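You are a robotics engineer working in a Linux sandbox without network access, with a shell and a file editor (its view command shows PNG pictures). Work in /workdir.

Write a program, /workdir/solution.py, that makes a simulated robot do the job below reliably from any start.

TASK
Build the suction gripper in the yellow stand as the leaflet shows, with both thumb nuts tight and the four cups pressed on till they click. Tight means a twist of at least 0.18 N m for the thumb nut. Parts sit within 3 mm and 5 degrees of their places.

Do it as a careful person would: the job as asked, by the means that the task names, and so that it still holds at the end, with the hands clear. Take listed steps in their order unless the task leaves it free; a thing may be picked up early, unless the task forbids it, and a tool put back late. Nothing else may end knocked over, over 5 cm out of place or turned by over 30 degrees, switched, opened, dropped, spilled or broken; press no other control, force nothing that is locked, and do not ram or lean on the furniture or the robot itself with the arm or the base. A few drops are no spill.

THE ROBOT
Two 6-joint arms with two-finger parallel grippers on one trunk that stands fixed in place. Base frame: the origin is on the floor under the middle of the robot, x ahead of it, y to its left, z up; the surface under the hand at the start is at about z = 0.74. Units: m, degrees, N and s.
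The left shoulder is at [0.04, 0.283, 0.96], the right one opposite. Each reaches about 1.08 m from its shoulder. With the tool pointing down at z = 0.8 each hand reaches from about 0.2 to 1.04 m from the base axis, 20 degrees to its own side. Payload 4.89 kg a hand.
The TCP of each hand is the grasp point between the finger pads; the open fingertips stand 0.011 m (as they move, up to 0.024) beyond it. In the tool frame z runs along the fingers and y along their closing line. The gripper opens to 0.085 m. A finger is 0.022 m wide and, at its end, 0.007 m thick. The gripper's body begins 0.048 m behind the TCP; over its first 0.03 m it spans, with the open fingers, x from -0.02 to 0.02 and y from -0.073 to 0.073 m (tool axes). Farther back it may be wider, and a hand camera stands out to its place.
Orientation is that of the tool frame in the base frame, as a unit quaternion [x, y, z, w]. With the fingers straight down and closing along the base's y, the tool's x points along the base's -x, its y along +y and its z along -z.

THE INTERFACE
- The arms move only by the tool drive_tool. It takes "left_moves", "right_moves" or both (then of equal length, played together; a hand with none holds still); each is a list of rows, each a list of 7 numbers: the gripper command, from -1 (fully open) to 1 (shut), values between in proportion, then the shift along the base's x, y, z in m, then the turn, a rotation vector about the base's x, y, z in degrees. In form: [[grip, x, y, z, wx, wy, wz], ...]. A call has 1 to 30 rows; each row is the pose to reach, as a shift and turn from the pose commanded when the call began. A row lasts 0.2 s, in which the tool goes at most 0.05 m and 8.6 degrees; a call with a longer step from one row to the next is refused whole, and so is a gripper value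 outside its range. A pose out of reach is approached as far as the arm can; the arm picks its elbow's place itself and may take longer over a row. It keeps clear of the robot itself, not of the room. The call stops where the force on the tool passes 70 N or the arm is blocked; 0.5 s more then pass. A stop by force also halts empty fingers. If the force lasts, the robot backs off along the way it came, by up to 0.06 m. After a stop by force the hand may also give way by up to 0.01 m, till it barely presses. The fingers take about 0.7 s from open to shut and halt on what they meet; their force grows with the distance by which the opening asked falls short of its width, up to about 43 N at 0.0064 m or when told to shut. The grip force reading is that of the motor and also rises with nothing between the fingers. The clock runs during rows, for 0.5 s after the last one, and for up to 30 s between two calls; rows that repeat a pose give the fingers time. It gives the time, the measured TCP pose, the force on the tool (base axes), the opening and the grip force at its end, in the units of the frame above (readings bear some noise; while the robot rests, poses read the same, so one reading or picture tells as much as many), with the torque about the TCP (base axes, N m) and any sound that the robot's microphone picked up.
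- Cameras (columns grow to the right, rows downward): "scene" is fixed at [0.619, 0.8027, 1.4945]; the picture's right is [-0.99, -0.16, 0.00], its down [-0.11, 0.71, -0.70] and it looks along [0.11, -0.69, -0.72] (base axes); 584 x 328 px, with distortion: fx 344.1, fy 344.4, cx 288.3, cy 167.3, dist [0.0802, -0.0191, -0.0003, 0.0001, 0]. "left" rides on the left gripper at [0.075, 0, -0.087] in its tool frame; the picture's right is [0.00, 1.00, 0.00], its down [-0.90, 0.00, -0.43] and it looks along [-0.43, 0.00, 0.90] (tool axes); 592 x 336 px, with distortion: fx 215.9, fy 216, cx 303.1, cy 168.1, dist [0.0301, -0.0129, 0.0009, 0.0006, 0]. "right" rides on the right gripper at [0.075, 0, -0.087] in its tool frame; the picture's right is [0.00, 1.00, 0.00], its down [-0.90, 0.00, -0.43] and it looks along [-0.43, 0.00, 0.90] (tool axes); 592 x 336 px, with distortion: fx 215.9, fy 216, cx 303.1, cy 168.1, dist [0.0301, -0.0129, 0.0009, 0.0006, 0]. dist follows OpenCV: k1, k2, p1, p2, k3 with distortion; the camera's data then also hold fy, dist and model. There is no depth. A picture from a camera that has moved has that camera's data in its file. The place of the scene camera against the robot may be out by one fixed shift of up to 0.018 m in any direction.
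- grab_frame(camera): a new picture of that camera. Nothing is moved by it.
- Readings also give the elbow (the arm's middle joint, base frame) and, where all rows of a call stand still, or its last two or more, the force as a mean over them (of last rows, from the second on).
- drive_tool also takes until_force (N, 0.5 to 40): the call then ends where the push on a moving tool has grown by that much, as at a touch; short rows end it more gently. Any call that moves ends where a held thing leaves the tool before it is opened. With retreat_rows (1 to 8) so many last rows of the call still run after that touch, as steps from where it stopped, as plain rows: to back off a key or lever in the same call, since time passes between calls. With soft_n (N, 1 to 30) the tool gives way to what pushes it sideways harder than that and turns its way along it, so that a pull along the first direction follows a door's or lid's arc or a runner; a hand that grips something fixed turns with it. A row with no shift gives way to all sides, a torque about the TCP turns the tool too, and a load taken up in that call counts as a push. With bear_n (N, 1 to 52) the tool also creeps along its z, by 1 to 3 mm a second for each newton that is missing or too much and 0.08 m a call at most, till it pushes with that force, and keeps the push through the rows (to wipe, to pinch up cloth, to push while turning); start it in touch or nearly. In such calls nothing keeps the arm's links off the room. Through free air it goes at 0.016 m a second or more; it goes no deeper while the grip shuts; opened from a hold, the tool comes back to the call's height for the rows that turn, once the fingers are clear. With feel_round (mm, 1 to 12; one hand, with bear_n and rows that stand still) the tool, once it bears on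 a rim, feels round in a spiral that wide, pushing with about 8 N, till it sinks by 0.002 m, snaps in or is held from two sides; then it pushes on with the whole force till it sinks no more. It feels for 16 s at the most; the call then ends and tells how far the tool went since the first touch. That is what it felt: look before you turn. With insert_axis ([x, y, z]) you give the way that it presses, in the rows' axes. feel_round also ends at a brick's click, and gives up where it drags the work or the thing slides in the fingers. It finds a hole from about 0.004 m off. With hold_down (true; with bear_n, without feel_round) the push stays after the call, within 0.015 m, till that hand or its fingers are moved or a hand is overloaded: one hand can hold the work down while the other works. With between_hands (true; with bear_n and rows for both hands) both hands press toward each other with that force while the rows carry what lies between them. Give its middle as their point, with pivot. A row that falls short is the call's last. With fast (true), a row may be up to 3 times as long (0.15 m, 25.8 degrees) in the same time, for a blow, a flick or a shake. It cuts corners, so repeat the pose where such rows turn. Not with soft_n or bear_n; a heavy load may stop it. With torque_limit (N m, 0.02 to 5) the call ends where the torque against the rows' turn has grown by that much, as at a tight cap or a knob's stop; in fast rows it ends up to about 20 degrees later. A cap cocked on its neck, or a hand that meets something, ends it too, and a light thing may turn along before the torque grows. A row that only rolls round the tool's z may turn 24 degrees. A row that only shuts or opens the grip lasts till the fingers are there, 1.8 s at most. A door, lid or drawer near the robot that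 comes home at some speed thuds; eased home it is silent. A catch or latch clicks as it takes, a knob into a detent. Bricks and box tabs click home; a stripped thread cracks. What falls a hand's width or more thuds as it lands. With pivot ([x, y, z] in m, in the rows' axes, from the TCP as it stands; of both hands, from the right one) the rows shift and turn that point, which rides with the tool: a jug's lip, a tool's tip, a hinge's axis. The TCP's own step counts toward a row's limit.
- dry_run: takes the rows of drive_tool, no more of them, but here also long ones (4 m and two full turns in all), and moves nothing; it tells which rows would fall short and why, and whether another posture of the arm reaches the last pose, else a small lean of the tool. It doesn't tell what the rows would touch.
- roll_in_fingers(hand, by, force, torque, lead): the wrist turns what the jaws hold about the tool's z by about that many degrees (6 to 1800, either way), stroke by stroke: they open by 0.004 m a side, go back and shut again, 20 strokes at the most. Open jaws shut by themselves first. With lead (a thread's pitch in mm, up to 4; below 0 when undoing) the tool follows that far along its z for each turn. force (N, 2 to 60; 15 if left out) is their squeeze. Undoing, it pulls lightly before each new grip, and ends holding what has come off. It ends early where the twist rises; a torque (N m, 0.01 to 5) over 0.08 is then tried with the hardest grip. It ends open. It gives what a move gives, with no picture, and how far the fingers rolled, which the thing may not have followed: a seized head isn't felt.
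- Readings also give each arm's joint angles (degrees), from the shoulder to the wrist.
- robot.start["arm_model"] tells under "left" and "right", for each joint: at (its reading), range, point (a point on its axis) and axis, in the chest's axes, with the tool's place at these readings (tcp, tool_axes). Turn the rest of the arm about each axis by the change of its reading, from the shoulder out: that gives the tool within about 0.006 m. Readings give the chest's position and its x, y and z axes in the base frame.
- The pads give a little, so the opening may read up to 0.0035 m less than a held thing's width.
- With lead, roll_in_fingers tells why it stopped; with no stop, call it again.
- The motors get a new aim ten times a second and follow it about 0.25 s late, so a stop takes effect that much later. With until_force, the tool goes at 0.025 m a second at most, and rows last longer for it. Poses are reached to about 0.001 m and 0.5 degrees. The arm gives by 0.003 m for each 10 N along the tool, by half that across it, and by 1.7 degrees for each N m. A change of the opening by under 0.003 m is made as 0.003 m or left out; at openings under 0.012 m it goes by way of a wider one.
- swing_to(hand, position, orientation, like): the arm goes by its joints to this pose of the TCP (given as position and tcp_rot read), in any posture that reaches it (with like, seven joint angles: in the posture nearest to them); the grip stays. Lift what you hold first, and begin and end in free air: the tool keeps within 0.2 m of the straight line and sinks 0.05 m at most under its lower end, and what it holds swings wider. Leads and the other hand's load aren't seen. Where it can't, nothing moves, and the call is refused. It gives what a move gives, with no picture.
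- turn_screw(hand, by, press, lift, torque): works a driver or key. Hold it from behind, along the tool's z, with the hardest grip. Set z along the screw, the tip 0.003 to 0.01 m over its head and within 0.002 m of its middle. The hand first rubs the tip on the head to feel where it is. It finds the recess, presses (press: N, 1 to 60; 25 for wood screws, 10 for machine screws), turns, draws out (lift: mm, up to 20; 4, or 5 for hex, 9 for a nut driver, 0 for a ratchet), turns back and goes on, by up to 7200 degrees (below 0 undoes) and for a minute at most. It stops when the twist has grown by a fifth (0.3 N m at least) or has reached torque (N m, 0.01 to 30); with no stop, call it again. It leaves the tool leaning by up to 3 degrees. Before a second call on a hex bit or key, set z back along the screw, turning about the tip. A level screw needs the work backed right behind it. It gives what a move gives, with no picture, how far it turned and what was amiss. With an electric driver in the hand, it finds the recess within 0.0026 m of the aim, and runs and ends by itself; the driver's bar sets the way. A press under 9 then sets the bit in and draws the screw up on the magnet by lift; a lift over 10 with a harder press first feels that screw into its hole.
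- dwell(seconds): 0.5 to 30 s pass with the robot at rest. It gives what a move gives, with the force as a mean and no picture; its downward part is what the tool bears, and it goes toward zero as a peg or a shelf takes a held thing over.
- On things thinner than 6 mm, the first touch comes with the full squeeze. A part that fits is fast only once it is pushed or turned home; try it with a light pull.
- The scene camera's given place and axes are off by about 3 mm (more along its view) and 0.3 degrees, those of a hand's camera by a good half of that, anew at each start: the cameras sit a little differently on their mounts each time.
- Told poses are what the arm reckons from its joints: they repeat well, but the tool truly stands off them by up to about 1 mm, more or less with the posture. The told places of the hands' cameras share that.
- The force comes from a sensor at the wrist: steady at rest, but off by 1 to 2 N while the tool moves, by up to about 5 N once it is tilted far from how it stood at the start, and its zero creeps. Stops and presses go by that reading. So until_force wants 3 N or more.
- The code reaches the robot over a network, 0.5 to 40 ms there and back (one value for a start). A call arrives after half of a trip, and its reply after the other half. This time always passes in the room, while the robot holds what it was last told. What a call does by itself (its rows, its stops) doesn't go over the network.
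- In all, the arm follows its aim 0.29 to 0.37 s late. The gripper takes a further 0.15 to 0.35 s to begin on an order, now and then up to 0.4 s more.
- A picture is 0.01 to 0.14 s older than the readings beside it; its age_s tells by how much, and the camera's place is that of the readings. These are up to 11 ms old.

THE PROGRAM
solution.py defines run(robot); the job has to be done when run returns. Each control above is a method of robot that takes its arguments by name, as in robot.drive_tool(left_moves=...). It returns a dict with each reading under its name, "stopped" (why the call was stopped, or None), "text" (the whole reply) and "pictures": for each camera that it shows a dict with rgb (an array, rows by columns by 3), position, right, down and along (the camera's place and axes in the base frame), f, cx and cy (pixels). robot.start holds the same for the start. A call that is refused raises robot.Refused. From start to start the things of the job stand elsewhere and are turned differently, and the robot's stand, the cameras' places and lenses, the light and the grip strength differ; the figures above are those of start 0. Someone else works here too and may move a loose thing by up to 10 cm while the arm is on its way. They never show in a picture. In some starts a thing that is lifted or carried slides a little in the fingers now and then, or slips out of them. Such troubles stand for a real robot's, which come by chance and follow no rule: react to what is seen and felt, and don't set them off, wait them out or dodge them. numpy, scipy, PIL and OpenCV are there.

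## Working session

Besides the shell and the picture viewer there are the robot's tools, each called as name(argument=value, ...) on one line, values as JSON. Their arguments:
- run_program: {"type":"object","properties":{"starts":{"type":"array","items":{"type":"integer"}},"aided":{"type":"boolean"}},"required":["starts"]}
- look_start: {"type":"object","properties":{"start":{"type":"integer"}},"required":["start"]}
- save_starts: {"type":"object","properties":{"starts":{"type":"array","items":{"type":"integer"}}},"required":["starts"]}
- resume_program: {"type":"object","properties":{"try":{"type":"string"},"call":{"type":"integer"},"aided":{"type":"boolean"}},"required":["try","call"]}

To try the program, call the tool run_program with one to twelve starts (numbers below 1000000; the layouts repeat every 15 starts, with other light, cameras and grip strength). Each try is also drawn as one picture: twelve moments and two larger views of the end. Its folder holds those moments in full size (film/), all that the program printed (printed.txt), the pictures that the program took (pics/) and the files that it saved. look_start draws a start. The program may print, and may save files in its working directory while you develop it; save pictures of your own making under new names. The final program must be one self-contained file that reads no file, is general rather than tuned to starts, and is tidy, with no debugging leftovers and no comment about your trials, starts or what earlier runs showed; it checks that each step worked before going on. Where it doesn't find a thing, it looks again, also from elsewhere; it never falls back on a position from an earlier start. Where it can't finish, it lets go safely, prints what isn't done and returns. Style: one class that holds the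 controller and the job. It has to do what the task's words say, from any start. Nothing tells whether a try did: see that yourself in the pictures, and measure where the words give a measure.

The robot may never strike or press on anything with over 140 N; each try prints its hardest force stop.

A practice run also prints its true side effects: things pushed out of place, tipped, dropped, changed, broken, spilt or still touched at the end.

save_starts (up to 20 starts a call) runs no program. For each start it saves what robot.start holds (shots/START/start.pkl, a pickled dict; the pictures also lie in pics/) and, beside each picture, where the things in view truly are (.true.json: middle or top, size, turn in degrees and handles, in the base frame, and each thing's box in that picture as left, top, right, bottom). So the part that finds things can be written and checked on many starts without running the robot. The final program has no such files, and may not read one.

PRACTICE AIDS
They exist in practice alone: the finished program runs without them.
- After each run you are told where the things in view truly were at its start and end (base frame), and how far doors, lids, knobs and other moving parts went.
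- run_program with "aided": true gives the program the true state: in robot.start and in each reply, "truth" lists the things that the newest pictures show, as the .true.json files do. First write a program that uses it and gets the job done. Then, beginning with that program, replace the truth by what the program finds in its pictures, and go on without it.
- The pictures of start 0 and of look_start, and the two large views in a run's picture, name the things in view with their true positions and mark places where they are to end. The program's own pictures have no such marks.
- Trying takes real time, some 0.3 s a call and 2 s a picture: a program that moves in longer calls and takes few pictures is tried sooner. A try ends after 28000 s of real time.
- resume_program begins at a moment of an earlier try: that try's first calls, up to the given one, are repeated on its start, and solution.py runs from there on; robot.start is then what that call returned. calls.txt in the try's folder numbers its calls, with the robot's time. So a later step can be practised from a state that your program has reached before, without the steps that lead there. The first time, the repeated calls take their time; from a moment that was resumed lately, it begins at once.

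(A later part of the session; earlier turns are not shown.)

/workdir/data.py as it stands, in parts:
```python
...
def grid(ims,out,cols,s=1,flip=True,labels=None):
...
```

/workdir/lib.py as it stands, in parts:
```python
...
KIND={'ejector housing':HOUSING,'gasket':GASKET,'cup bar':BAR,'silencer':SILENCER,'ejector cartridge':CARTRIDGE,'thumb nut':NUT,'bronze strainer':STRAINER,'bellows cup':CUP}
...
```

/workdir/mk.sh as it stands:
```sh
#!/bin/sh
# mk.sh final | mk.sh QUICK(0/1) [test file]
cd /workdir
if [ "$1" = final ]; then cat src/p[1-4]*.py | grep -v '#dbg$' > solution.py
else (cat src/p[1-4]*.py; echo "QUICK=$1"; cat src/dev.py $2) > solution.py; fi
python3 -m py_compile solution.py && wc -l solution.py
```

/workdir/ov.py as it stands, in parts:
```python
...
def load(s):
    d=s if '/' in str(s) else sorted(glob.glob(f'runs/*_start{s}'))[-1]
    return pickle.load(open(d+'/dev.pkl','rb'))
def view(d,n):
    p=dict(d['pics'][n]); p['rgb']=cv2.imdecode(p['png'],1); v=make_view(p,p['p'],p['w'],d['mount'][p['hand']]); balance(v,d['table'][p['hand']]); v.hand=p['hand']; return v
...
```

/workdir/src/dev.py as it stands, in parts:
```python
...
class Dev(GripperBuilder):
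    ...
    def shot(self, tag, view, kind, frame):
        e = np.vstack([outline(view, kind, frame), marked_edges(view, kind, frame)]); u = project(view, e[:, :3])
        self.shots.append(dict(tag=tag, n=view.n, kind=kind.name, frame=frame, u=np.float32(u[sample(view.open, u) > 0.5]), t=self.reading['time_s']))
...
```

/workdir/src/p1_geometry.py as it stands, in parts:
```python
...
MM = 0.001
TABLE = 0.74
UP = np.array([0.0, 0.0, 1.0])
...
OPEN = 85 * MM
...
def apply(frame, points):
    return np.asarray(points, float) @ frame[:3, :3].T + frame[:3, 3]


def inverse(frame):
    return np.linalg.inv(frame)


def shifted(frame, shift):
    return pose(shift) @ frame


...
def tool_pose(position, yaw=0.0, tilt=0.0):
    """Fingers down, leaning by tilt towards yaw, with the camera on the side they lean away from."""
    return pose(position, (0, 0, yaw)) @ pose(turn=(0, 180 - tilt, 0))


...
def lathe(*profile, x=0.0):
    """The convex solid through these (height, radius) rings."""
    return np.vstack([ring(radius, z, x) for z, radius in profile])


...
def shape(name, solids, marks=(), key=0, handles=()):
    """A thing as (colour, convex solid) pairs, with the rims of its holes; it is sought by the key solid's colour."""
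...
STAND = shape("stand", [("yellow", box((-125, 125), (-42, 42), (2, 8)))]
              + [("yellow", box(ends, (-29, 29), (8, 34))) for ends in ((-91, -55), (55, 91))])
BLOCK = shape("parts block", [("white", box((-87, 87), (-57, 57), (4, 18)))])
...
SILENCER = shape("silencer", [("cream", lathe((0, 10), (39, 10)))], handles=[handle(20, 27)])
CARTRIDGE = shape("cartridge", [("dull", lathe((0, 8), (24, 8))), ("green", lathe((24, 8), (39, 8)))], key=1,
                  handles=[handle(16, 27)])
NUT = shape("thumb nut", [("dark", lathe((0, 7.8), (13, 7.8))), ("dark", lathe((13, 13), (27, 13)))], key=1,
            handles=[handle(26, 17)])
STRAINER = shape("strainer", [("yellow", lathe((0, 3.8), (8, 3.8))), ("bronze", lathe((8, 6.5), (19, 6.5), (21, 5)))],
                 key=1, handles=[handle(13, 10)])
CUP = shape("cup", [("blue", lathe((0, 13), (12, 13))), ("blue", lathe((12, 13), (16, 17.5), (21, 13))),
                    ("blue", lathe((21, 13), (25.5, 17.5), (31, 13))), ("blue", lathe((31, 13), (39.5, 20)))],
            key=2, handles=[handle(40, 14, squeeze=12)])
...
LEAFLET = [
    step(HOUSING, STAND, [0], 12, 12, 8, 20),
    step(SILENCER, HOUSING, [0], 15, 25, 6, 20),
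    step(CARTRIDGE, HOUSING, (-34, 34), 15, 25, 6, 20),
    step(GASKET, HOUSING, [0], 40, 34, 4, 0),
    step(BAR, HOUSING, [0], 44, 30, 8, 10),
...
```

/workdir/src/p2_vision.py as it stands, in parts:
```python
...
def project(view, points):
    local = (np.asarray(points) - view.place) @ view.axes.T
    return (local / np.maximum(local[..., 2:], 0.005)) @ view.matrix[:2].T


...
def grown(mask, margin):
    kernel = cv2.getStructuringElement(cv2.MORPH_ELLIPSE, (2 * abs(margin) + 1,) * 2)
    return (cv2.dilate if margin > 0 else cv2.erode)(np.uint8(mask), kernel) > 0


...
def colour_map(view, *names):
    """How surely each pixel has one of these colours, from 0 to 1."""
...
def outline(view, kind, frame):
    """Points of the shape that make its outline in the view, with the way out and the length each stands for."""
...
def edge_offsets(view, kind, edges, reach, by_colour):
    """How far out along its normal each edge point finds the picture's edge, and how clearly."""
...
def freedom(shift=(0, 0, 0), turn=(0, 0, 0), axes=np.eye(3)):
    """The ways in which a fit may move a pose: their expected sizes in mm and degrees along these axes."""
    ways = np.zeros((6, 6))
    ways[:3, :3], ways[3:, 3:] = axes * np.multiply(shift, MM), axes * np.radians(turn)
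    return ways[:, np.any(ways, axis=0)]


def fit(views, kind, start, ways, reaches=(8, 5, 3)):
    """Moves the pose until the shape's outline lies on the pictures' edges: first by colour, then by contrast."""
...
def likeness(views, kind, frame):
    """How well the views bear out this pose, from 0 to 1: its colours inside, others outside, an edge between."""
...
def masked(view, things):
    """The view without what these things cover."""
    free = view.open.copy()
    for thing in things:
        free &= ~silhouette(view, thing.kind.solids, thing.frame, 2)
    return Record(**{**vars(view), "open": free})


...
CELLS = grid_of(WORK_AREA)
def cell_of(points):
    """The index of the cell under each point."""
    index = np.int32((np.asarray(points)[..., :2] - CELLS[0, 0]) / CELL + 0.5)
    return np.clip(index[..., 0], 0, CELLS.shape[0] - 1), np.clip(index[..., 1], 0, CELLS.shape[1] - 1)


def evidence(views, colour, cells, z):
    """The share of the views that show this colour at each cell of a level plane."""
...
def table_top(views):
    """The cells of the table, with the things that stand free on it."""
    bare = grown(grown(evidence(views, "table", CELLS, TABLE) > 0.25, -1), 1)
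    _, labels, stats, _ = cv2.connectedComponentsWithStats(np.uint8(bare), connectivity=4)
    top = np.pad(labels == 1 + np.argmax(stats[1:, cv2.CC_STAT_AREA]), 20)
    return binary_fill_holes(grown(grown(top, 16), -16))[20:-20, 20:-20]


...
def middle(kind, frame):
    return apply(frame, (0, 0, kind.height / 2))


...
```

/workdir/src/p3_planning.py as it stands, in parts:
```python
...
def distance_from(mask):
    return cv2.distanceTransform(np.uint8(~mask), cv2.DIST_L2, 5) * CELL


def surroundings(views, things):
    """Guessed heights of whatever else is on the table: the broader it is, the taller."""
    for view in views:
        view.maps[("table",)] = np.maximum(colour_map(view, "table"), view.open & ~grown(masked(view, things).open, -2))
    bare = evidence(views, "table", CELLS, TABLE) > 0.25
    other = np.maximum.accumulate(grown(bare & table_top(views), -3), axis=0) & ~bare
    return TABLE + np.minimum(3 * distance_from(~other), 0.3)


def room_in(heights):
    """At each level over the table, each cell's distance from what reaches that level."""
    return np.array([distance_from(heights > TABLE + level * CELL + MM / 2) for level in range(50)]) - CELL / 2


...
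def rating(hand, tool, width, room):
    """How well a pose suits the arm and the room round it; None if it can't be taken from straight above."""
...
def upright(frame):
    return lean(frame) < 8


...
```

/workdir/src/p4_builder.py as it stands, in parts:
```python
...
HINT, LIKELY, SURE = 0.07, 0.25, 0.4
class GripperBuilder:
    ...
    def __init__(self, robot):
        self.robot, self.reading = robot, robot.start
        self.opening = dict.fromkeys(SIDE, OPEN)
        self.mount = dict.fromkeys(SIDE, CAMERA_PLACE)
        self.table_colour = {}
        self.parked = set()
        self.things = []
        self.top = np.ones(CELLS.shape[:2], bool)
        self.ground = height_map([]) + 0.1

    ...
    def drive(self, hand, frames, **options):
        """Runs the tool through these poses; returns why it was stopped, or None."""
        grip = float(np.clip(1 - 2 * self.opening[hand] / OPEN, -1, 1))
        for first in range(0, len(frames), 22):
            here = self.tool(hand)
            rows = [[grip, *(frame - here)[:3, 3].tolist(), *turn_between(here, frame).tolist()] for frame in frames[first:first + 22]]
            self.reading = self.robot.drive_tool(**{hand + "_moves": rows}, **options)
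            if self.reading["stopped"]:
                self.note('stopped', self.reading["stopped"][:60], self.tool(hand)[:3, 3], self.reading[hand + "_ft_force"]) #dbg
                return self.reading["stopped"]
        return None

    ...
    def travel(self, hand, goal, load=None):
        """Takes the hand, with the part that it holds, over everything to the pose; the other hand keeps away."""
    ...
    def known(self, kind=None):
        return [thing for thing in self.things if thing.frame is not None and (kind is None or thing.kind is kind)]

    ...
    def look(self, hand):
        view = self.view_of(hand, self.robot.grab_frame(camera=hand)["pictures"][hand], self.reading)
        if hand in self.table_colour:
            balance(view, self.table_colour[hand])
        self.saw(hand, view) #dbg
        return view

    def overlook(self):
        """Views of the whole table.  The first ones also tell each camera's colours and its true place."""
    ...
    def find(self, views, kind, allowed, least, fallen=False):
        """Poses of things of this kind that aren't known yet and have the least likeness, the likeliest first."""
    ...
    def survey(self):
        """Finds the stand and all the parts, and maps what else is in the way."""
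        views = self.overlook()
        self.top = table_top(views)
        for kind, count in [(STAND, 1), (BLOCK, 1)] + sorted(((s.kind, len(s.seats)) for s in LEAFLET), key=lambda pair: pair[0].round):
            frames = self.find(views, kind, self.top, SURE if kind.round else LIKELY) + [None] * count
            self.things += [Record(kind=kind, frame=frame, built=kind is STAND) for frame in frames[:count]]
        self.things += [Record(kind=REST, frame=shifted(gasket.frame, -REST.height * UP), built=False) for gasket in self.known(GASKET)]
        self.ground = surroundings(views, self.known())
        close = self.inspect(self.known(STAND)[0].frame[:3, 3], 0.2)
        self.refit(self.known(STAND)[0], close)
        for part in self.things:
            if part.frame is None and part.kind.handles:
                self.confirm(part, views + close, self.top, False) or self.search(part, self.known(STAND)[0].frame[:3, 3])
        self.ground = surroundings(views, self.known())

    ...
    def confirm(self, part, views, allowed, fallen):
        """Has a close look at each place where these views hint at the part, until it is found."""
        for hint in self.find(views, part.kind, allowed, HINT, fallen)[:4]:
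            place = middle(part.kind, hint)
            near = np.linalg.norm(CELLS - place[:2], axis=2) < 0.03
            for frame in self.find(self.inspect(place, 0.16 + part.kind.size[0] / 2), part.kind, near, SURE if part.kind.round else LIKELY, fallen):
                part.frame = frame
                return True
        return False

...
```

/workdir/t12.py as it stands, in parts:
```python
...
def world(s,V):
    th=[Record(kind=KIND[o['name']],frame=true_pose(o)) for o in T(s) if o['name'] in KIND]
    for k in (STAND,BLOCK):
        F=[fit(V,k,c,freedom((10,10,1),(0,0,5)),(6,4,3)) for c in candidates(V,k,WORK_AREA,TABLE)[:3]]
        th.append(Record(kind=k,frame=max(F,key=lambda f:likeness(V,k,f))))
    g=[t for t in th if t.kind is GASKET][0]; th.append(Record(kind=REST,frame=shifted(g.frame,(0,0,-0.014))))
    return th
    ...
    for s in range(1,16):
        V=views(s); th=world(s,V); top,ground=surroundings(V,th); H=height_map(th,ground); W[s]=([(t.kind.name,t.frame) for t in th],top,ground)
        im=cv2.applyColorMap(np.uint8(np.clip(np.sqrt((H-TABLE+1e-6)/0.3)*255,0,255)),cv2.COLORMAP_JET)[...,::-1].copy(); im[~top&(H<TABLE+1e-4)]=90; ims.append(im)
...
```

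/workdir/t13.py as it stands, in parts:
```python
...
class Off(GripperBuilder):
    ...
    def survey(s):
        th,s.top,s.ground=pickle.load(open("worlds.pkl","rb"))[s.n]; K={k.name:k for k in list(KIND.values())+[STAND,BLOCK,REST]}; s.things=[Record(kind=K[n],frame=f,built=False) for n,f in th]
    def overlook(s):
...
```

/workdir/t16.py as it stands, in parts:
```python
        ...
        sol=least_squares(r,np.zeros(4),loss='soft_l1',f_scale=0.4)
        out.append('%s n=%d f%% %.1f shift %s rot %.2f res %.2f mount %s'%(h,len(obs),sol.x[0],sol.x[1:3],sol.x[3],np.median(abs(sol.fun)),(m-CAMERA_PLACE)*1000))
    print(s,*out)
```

View /workdir/pics/a.png

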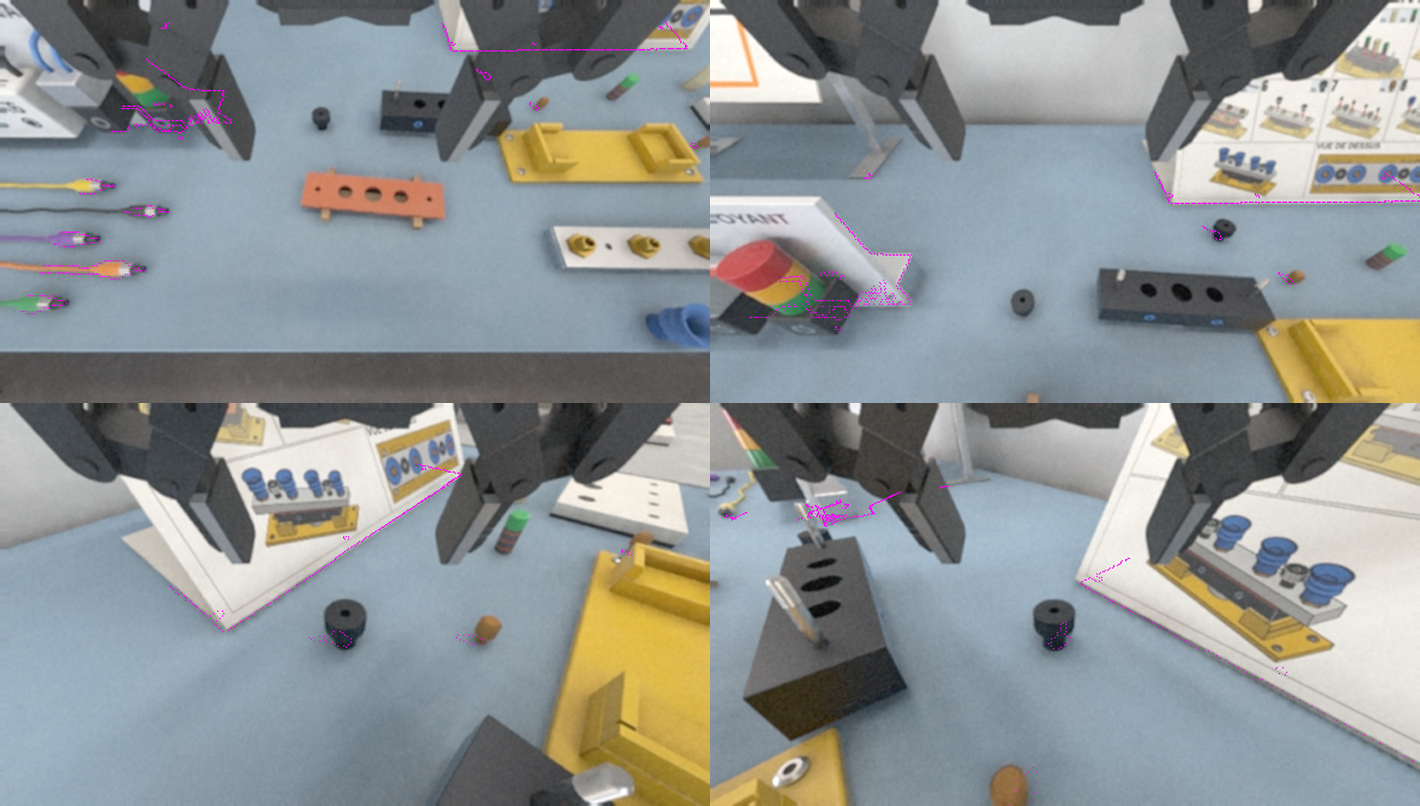

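```bash
cd /workdir && cat > t21.py <<'E'
from ov import *
import re
K={k.name:k for k in KIND.values()}
def rectified(v,c,half=0.026,n=312):
    # the picture as seen on the upright plane through c that faces the camera
    d=c-v.place; d[2]=0; d/=np.linalg.norm(d); r=np.cross(d,UP); a=np.linspace(-half,half,n)
    ray=(c-v.place)/np.linalg.norm(c-v.place); up=np.cross(r,ray)
    P=c+a[None,:,None]*r-a[:,None,None]*up
    im=cv2.remap(v.rgb,np.float32(project(v,P)),None,cv2.INTER_CUBIC)
    return np.clip(255*(np.maximum(im,0)*np.float32([0.43,0.51,0.57]))**0.6,0,255).astype(np.uint8),r,up,np.degrees(np.arccos(-ray[2]))
if __name__=='__main__':
  ims=[];lab=[]
  for name in ('strainer','thumb nut','cartridge'):
    C=[]
    for s in (2,3,13,0):
        d=load(s); seen=set()
        for n,p in enumerate(d['pics']):
            for nm,f,b in p['things']:
                if nm==name and f is not None and not b and upright(f) and p['w']>0.08:
                    v=np.array(p['position'])-middle(K[name],f); dist=np.linalg.norm(v); key=(tuple(np.round(v,2)))
                    if dist<0.2 and -v@p['along']/dist>0.8 and key not in seen: seen.add(key); C.append((dist+0.25*v[2]/dist,s,n,f))
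    for _,s,n,f in sorted(C,key=lambda c:c[0])[:4]:
        v=view(load(s),n); k=K[name]; f=fit([v],k,f,freedom((4,4,0))); c=middle(k,f); h=k.height*0.7
        im,r,up,ang=rectified(v,c,h); 
        for P in outline(v,k,f)[:,:3]:
            ray=np.cross(up,r); t=((c-v.place)@ray)/((P-v.place)@ray); Q=v.place+t*(P-v.place)-c
            cv2.circle(im,(int((Q@r/h+1)*156*16),int((1-Q@up/h)*156*16)),18,(255,0,255),-1,cv2.LINE_AA,4)
        ims.append(im); lab.append('%d %.0fdeg l=%.2f'%(s,ang,likeness([v],k,f)))
  grid(ims,'pics/a.png',4,flip=False,labels=lab)
E
python3 t21.py
```

```text
(no output)
```

View /workdir/pics/a.png

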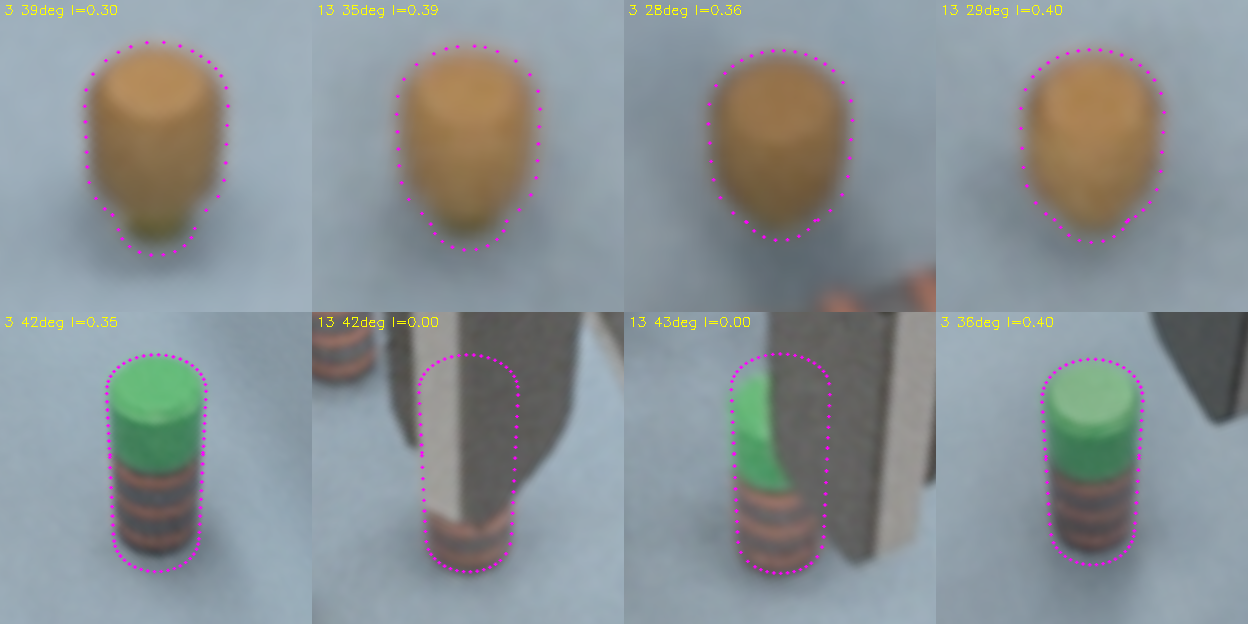

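```bash
cd /workdir && python3 - <<'E'
s=open('src/p3_planning.py').read()
old=s[s.index('def surroundings'):s.index('def room_in')]
new='''def surroundings(views, things, stand):
    """Guessed heights of whatever else is on the table: the broader it is, the taller.  That suits the leaflet,
    which leans back behind the stand; other big things at the sides may overhang and get a wide berth."""
    for view in views:
        view.maps[("table",)] = np.maximum(colour_map(view, "table"), view.open & ~grown(masked(view, things).open, -2))
    bare = evidence(views, "table", CELLS, TABLE) > 0.4
    other = np.maximum.accumulate(grown(bare & table_top(views), -3), axis=0) & ~bare
    heights = np.minimum(3 * distance_from(~other), 0.3)
    _, labels = cv2.connectedComponents(np.uint8(grown(grown(grown(other, 3), -8), 5)))
    big = sorted(set(labels[-1]) | set(labels[:, 0]) | set(labels[:, -1]), key=lambda label: distance_from(labels == label)[cell_of(stand[:3, 3])])
    for label in [label for label in big if label][1:]:
        heights[distance_from(labels == label) < 65 * MM] = 0.3
    return TABLE + heights


'''
open('src/p3_planning.py','w').write(s.replace(old,new))
s=open('src/p4_builder.py').read()
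s=s.replace("surroundings(views, self.known())","surroundings(views, self.known(), self.known(STAND)[0].frame)")
s=s.replace("        for hint in self.find(views, part.kind, allowed, HINT, fallen)[:4]:","        for hint in self.find(views, part.kind, allowed & (self.ground < TABLE + 0.09), HINT, fallen)[:4]:")
s=s.replace('''                return self.reading["stopped"]
        return None''','''                self.bumps += not options and "left the tool" not in self.reading["stopped"]
                if self.bumps > 2:
                    raise RuntimeError("the arm keeps meeting something")
                return self.reading["stopped"]
        return None''').replace("        self.parked = set()\n","        self.parked, self.bumps = set(), 0\n")
open('src/p4_builder.py','w').write(s)
E
sed -i 's/top,ground=surroundings(V,th)/top=table_top(V); ground=surroundings(V,th,[t for t in th if t.kind is STAND][0].frame)/; s/candidates(V,k,WORK_AREA,TABLE)/candidates(V,k,table_top(V),TABLE)/' t12.py; python3 t12.py; python3 t13.py 1 4 6 7 8 9 10 11 12 13 14 15 2>&1 | tail -12
cat > x1.py <<'E'
def TEST(b):
    views = b.overlook(); b.top = table_top(views)
    for kind, count in [(STAND, 1), (BLOCK, 1)] + [(s.kind, len(s.seats)) for s in LEAFLET]:
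        b.things += [Record(kind=kind, frame=f, built=False) for f in b.find(views, kind, b.top & (CELLS[..., 1] < 0.5), 0.2)[:count]]
    b.ground = surroundings(views, b.known(), b.known(STAND)[0].frame)
    for kind in (SILENCER, CARTRIDGE, NUT, STRAINER, CUP):
        part = min(b.known(kind), key=lambda p: p.frame[0, 3]); hand = 'left' if part.frame[1, 3] > 0 else 'right'
        b.opening[hand] = OPEN; room = room_in(b.heights()); c = middle(kind, part.frame)
        for yaw, tilt, up in [(-120, 0, .045), (-60, 0, .045), (-60, 30, .05), (0, 0, .045), (0, 30, .05), (60, 30, .05), (60, 0, .045), (120, 0, .045), (120, -25, .05)]:
            t = tool_pose(c + (0, 0, up + kind.height / 2 - 0.015), yaw, tilt)
            if rating(hand, t, OPEN, room) is None: continue
            b.travel(hand, t); b.drive(hand, [t]); v = b.look(hand); b.shot('model', v, kind, part.frame)
E
./mk.sh 1 x1.py
```

```text
1 [] 0s 1s clear |hous L0 |sile L0 |cart R20 R10 |gask L0 |cup  L0 |thum L0 l20 R0 |stra L-20 L0 R10 R20 |cup r30 L0 L0 L0 R0
4 [] 0s 1s |hous L20 |sile L0 |cart L20 R10 |gask L0 |cup  L0 |thum L0 l5 R0 |stra L0 L10 R10 R0 |cup L0 R20 R10 R0
Traceback (most recent call last):
  File "/workdir/t13.py", line 25, in <module>
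    m=b.plan(p,None,stand.frame); p.frame=m.put@m.held; out.append('clear')
                                          ^^^^^
AttributeError: 'NoneType' object has no attribute 'put'
1135 solution.py
```

run_program(starts=[4,5])

```text
start 4: the program ran to its end; ended at 193 s after 157 calls; force stops 0; side effects: none; picture: runs/016_start4/film.png
truly, at the start (base frame, m): ejector housing middle [0.961, 0.437, 0.777], turned 41.0 degrees; ejector cartridge middle [0.959, 0.08, 0.759], turned 87.0 degrees; ejector cartridge middle [0.787, -0.281, 0.759], turned -19.0 degrees; silencer middle [0.652, -0.07, 0.759], turned -143.0 degrees; gasket middle [0.815, 0.325, 0.756], turned -90.0 degrees; cup bar middle [0.739, 0.114, 0.756], turned -83.0 degrees; bronze strainer middle [0.722, -0.319, 0.75], turned -126.0 degrees; bronze strainer middle [0.688, -0.262, 0.75], turned 158.0 degrees; bronze strainer middle [0.724, -0.182, 0.75], turned -100.0 degrees; bronze strainer middle [0.826, -0.352, 0.75], turned -160.0 degrees; thumb nut middle [0.938, 0.2, 0.753], turned 59.0 degrees; thumb nut middle [0.689, 0.34, 0.753], turned 132.0 degrees; bellows cup middle [0.912, 0.097, 0.76], turned -94.0 degrees; bellows cup middle [0.861, -0.09, 0.76], turned -15.0 degrees; bellows cup middle [0.67, -0.182, 0.76], turned 40.0 degrees; bellows cup middle [0.791, -0.128, 0.76], turned 16.0 degrees
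truly, at the end (base frame, m): ejector housing middle [0.961, 0.437, 0.777], turned 41.0 degrees; ejector cartridge middle [0.959, 0.08, 0.759], turned 87.0 degrees; ejector cartridge middle [0.787, -0.281, 0.759], turned -19.0 degrees; silencer middle [0.652, -0.07, 0.759], turned -143.0 degrees; gasket middle [0.815, 0.325, 0.756], turned -90.0 degrees; cup bar middle [0.739, 0.114, 0.756], turned -83.0 degrees; bronze strainer middle [0.722, -0.319, 0.75], turned -126.0 degrees; bronze strainer middle [0.688, -0.262, 0.75], turned 158.0 degrees; bronze strainer middle [0.724, -0.182, 0.75], turned -100.0 degrees; bronze strainer middle [0.826, -0.352, 0.75], turned -160.0 degrees; thumb nut middle [0.938, 0.2, 0.753], turned 59.0 degrees; thumb nut middle [0.689, 0.34, 0.753], turned 132.0 degrees; bellows cup middle [0.912, 0.097, 0.76], turned -94.0 degrees; bellows cup middle [0.861, -0.09, 0.76], turned -15.0 degrees; bellows cup middle [0.67, -0.182, 0.76], turned 40.0 degrees; bellows cup middle [0.791, -0.128, 0.76], turned 16.0 degrees

start 5: the program ran to its end; ended at 174 s after 142 calls; force stops 0; side effects: none; picture: runs/016_start5/film.png
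truly, at the start (base frame, m): ejector housing middle [0.957, 0.294, 0.777], turned 13.0 degrees; ejector cartridge middle [0.788, -0.274, 0.759], turned -158.0 degrees; ejector cartridge middle [0.696, -0.39, 0.759], turned -18.0 degrees; silencer middle [0.981, -0.344, 0.759], turned 0.0 degrees; gasket middle [0.794, 0.246, 0.756], turned -74.0 degrees; cup bar middle [0.699, 0.042, 0.756], turned -88.0 degrees; bronze strainer middle [0.763, 0.112, 0.75], turned 129.0 degrees; bronze strainer middle [0.831, -0.146, 0.75], turned -25.0 degrees; bronze strainer middle [0.869, -0.389, 0.75], turned -130.0 degrees; bronze strainer middle [0.753, -0.116, 0.75], turned 77.0 degrees; thumb nut middle [0.658, 0.264, 0.753], turned 106.0 degrees; thumb nut middle [0.905, 0.113, 0.753], turned 142.0 degrees; bellows cup middle [0.663, -0.247, 0.76], turned 136.0 degrees; bellows cup middle [0.951, -0.118, 0.76], turned -80.0 degrees; bellows cup middle [0.977, -0.047, 0.76], turned -140.0 degrees; bellows cup middle [0.738, -0.301, 0.76], turned 109.0 degrees
truly, at the end (base frame, m): ejector housing middle [0.957, 0.294, 0.777], turned 13.0 degrees; ejector cartridge middle [0.788, -0.274, 0.759], turned -158.0 degrees; ejector cartridge middle [0.696, -0.39, 0.759], turned -18.0 degrees; silencer middle [0.981, -0.344, 0.759], turned 0.0 degrees; gasket middle [0.794, 0.246, 0.756], turned -74.0 degrees; cup bar middle [0.699, 0.042, 0.756], turned -88.0 degrees; bronze strainer middle [0.763, 0.112, 0.75], turned 129.0 degrees; bronze strainer middle [0.831, -0.146, 0.75], turned -25.0 degrees; bronze strainer middle [0.869, -0.389, 0.75], turned -130.0 degrees; bronze strainer middle [0.753, -0.116, 0.75], turned 77.0 degrees; thumb nut middle [0.642, 0.218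, 0.753], turned 95.0 degrees; bellows cup middle [0.663, -0.247, 0.76], turned 136.0 degrees; bellows cup middle [0.951, -0.118, 0.76], turned -80.0 degrees; bellows cup middle [0.977, -0.047, 0.76], turned -140.0 degrees; bellows cup middle [0.738, -0.301, 0.76], turned 109.0 degrees; white parts block middle [0.89, -0.265, 0.749], turned -90.0 degrees
```

View /workdir/pics/a.png

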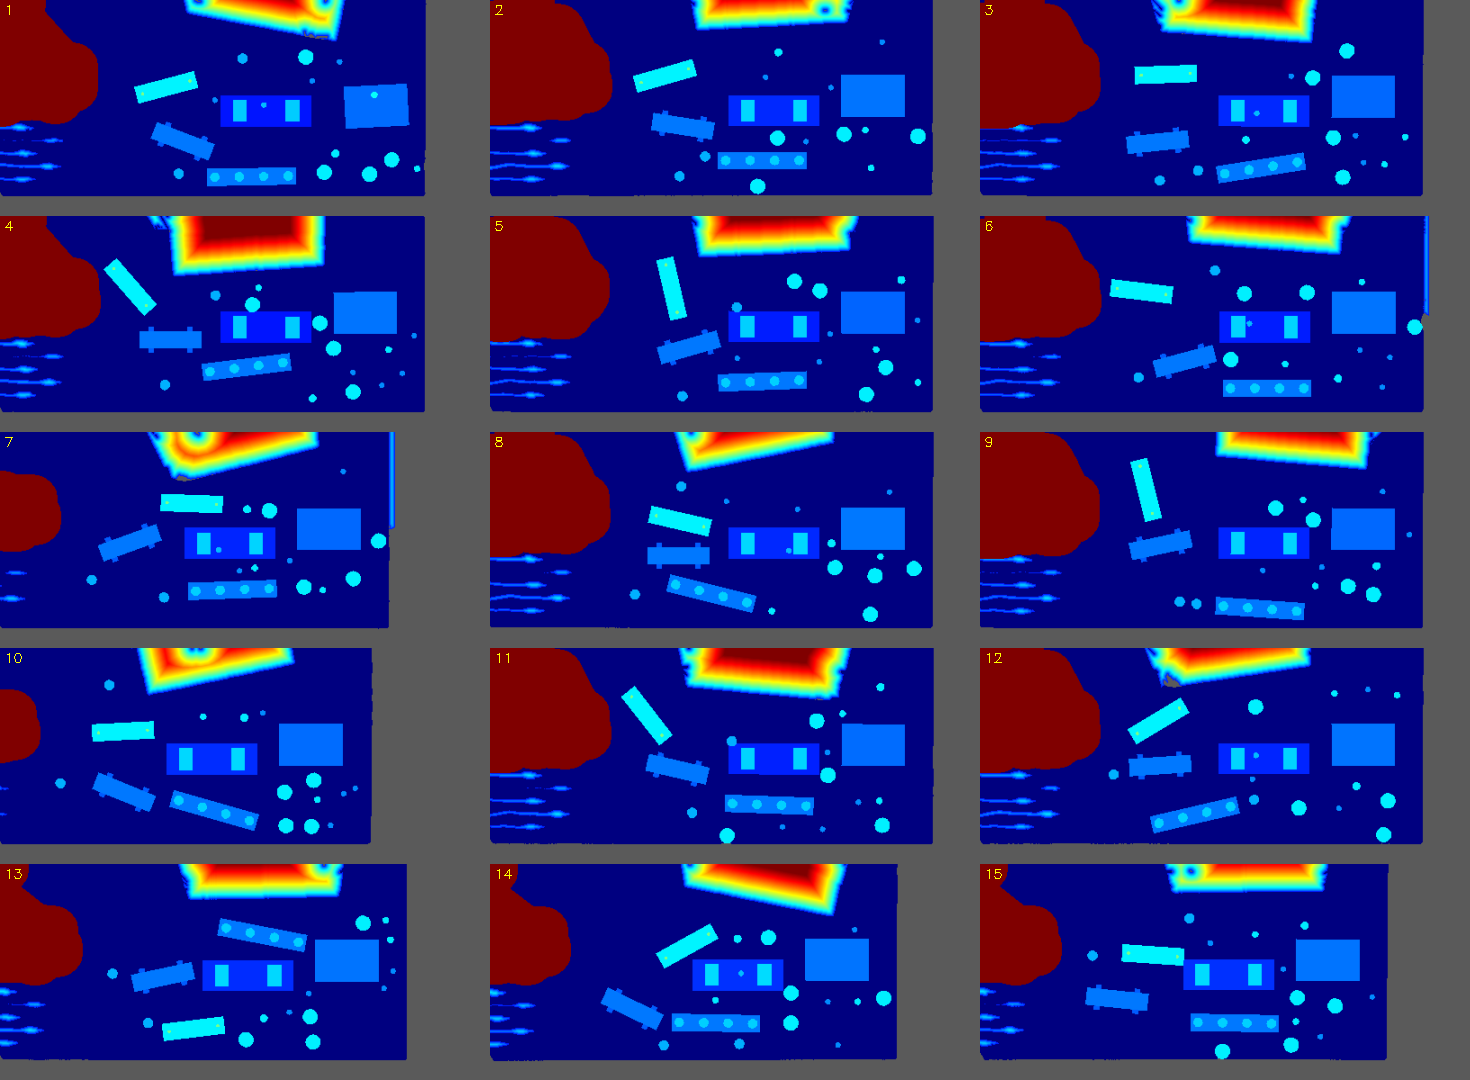

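```bash
cd /workdir && cat > t22.py <<'E'
from t21 import *
from scipy.optimize import least_squares
np.set_printoptions(suppress=True,precision=2,linewidth=200)
M={'silencer':(lambda p:shape('s',[('cream',lathe((0,p[0]-p[2]),(p[2],p[0]),(p[1]-p[3],p[0]),(p[1],p[0]-p[3])))]),[10,39,1.5,1]),
 'cartridge':(lambda p:shape('c',[('dull',lathe((0,p[4]-p[2]),(p[2],p[4]),(24,p[4]))),('green',lathe((24,p[0]),(p[1]-p[3],p[0]),(p[1],p[0]-p[3])))],key=1),[8,39,2,1,8]),
 'thumb nut':(lambda p:shape('n',[('dark',lathe((0,p[4]-p[2]),(p[2],p[4]),(13,p[4]))),('dark',lathe((p[5],p[0]-p[3]),(p[5]+p[3],p[0]),(p[1]-p[3],p[0]),(p[1],p[0]-p[3])))],key=1),[13,27,1,1,7.8,13]),
 'strainer':(lambda p:shape('t',[('yellow',lathe((0,p[4]-p[2]),(p[2],p[4]),(8,p[4]))),('bronze',lathe((p[5],p[0]),(p[1]-p[3],p[0]),(p[1],p[0]-p[3])))],key=1),[6.5,21,1,1.5,3.8,8]),
 'cup':(lambda p:shape('u',[("blue", lathe((0, p[2]), (12, 13))), ("blue", lathe((12, 13), (p[4], p[3]), (21, 13))),("blue", lathe((21, 13), (p[5], p[3]), (31, 13))), ("blue", lathe((31, 13), (p[1]-0.5, p[0]),(p[1], p[0])))],key=2),[20,39.5,13,17.5,16,25.5])}
def sd(v,k,f,uv):
    out=[]
    for s in k.solids:
        h=cv2.convexHull(np.float32(project(v,apply(f,s))),returnPoints=False).ravel(); P=project(v,apply(f,s))[h]; e=np.roll(P,-1,0)-P
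        n=e[:,::-1]*(1,-1)/np.maximum(np.linalg.norm(e,axis=1),1e-9)[:,None]; out.append((uv@n.T-(n*P).sum(1)).max(1))
    return np.min(out,0)
ims=[]
for name,(mk,p0) in M.items():
  for s in (4,5):
    d=load(s); S=[x for x in d['shots'] if x['kind']==name]; V=[view(d,x['n']) for x in S]; p=np.array(p0,float)
    f=fit(V,mk(p),S[0]['frame'],freedom((5,5,0)))
    if likeness(V,mk(p),f)<0.15: continue
    for it in range(2):
        k=mk(p); obs=[]
        for v in V:
            e=outline(v,k,f); o,c=edge_offsets(v,k,e,3-it,False); g=c>0.5; obs.append(project(v,e[g,:3])+o[g,None]*e[g,3:5])
        def r(x): k=mk(x[3:]); g=shifted(f,x[:3]*MM*[1,1,0]); return np.r_[np.concatenate([sd(v,k,g,u) for v,u in zip(V,obs)]),(x[3:]-p0)*0.5,x[2]]
        sol=least_squares(r,np.r_[0,0,0,p],loss='soft_l1',f_scale=0.3,diff_step=None,max_nfev=15); p=sol.x[3:]; f=shifted(f,sol.x[:3]*MM*[1,1,0])
    k=mk(p); single=[(inverse(v.tool)[:3,:3]@(fit([v],k,f,freedom((5,5,0)))-f)[:3,3])[:2]*1000 for v in V]
    print(name,s,len(V),p,'res %.2f'%np.median(abs(sol.fun)),'single x',np.array(single)[:,0],'y sd %.2f'%np.array(single)[:,1].std(),'like',np.array([likeness([v],k,f) for v in V]).mean().round(2))
    if s==4:
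      for v in sorted(V,key=lambda v:(v.place[2]-0.75)/np.linalg.norm(v.place-f[:3,3]))[:2]:
        c=middle(k,f); h=k.height*0.7+0.003; im,r_,up,ang=rectified(v,c,h,280)
        for P in outline(v,k,f)[:,:3]:
            ray=np.cross(up,r_); t=((c-v.place)@ray)/((P-v.place)@ray); Q=v.place+t*(P-v.place)-c
            cv2.circle(im,(int((Q@r_/h+1)*140*16),int((1-Q@up/h)*140*16)),18,(255,0,255),-1,cv2.LINE_AA,4)
        ims.append(im)
grid(ims,'pics/a.png',5,flip=False)
W=pickle.load(open('worlds.pkl','rb'))
for s,(th,_,_) in W.items():
    st=[f for n,f in th if n=='stand'][0]
    print(*[(s,n,(apply(inverse(st),f[:3,3])*1000).round(0)) for n,f in th if n in M and np.all(abs(apply(inverse(st),f[:3,3])[:2])<(0.135,0.052))],end=' ')
E
python3 t22.py
```

```text
silencer 4 9 [10.14 38.28  0.09  1.64] res 0.19 single x [ 0.05  0.35  0.11 -0.04 -0.03 -0.02 -0.08 -0.14 -0.11] y sd 0.11 like 0.87
silencer 5 4 [ 9.76 39.2   1.32  0.92] res 0.27 single x [-0.23 -0.03  0.09 -0.34] y sd 0.07 like 0.64
cartridge 4 9 [ 7.67 37.97  2.65  1.58  7.59] res 0.42 single x [ 0.28  0.43 -0.13  0.17 -0.3  -0.28 -0.11  0.26 -0.21] y sd 0.15 like 0.76
cartridge 5 9 [ 7.3  38.19  3.    0.23  7.19] res 0.34 single x [ 0.04 -0.03 -0.22  0.23 -0.1  -0.66 -0.15  0.25 -0.49] y sd 0.22 like 0.76
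thumb nut 4 9 [12.6  27.53  0.69  0.23  7.56 15.87] res 0.22 single x [ 0.18 -0.01  0.22 -0.04 -0.23  0.05 -0.06 -0.08  0.06] y sd 0.10 like 0.78
strainer 4 9 [ 6.05 21.48  0.35  3.84  3.46  7.73] res 0.24 single x [ 0.27  0.13 -0.46  0.   -0.09 -0.16  0.11  0.22  0.  ] y sd 0.16 like 0.83
strainer 5 9 [ 5.69 21.08  1.67  2.17  3.19  9.18] res 0.16 single x [ 0.17  0.01  0.07  0.01 -0.19  0.1   0.02 -0.06 -0.18] y sd 0.07 like 0.86
cup 4 9 [19.83 39.02 13.28 17.32 16.67 26.14] res 0.25 single x [ 0.11 -0.01  0.02 -0.37  0.15  0.19  0.05 -0.23  0.05] y sd 0.12 like 0.87
cup 5 9 [19.55 40.51 12.16 16.9  18.04 27.59] res 0.28 single x [ 0.    0.   -0.14  0.08 -0.29  0.28  0.21 -0.01 -0.49] y sd 0.14 like 0.79
(1, 'strainer', array([  7., -17.,  10.]))  (3, 'strainer', array([20.,  6.,  8.]))   (6, 'strainer', array([ 42., -10.,   9.])) (7, 'strainer', array([31., 18.,  8.])) (8, 'strainer', array([-41.,  20.,   8.]))   (11, 'thumb nut', array([117., -49.,   0.])) (12, 'strainer', array([22., -9.,  8.]))  (14, 'strainer', array([-8., -5.,  7.]))  
```

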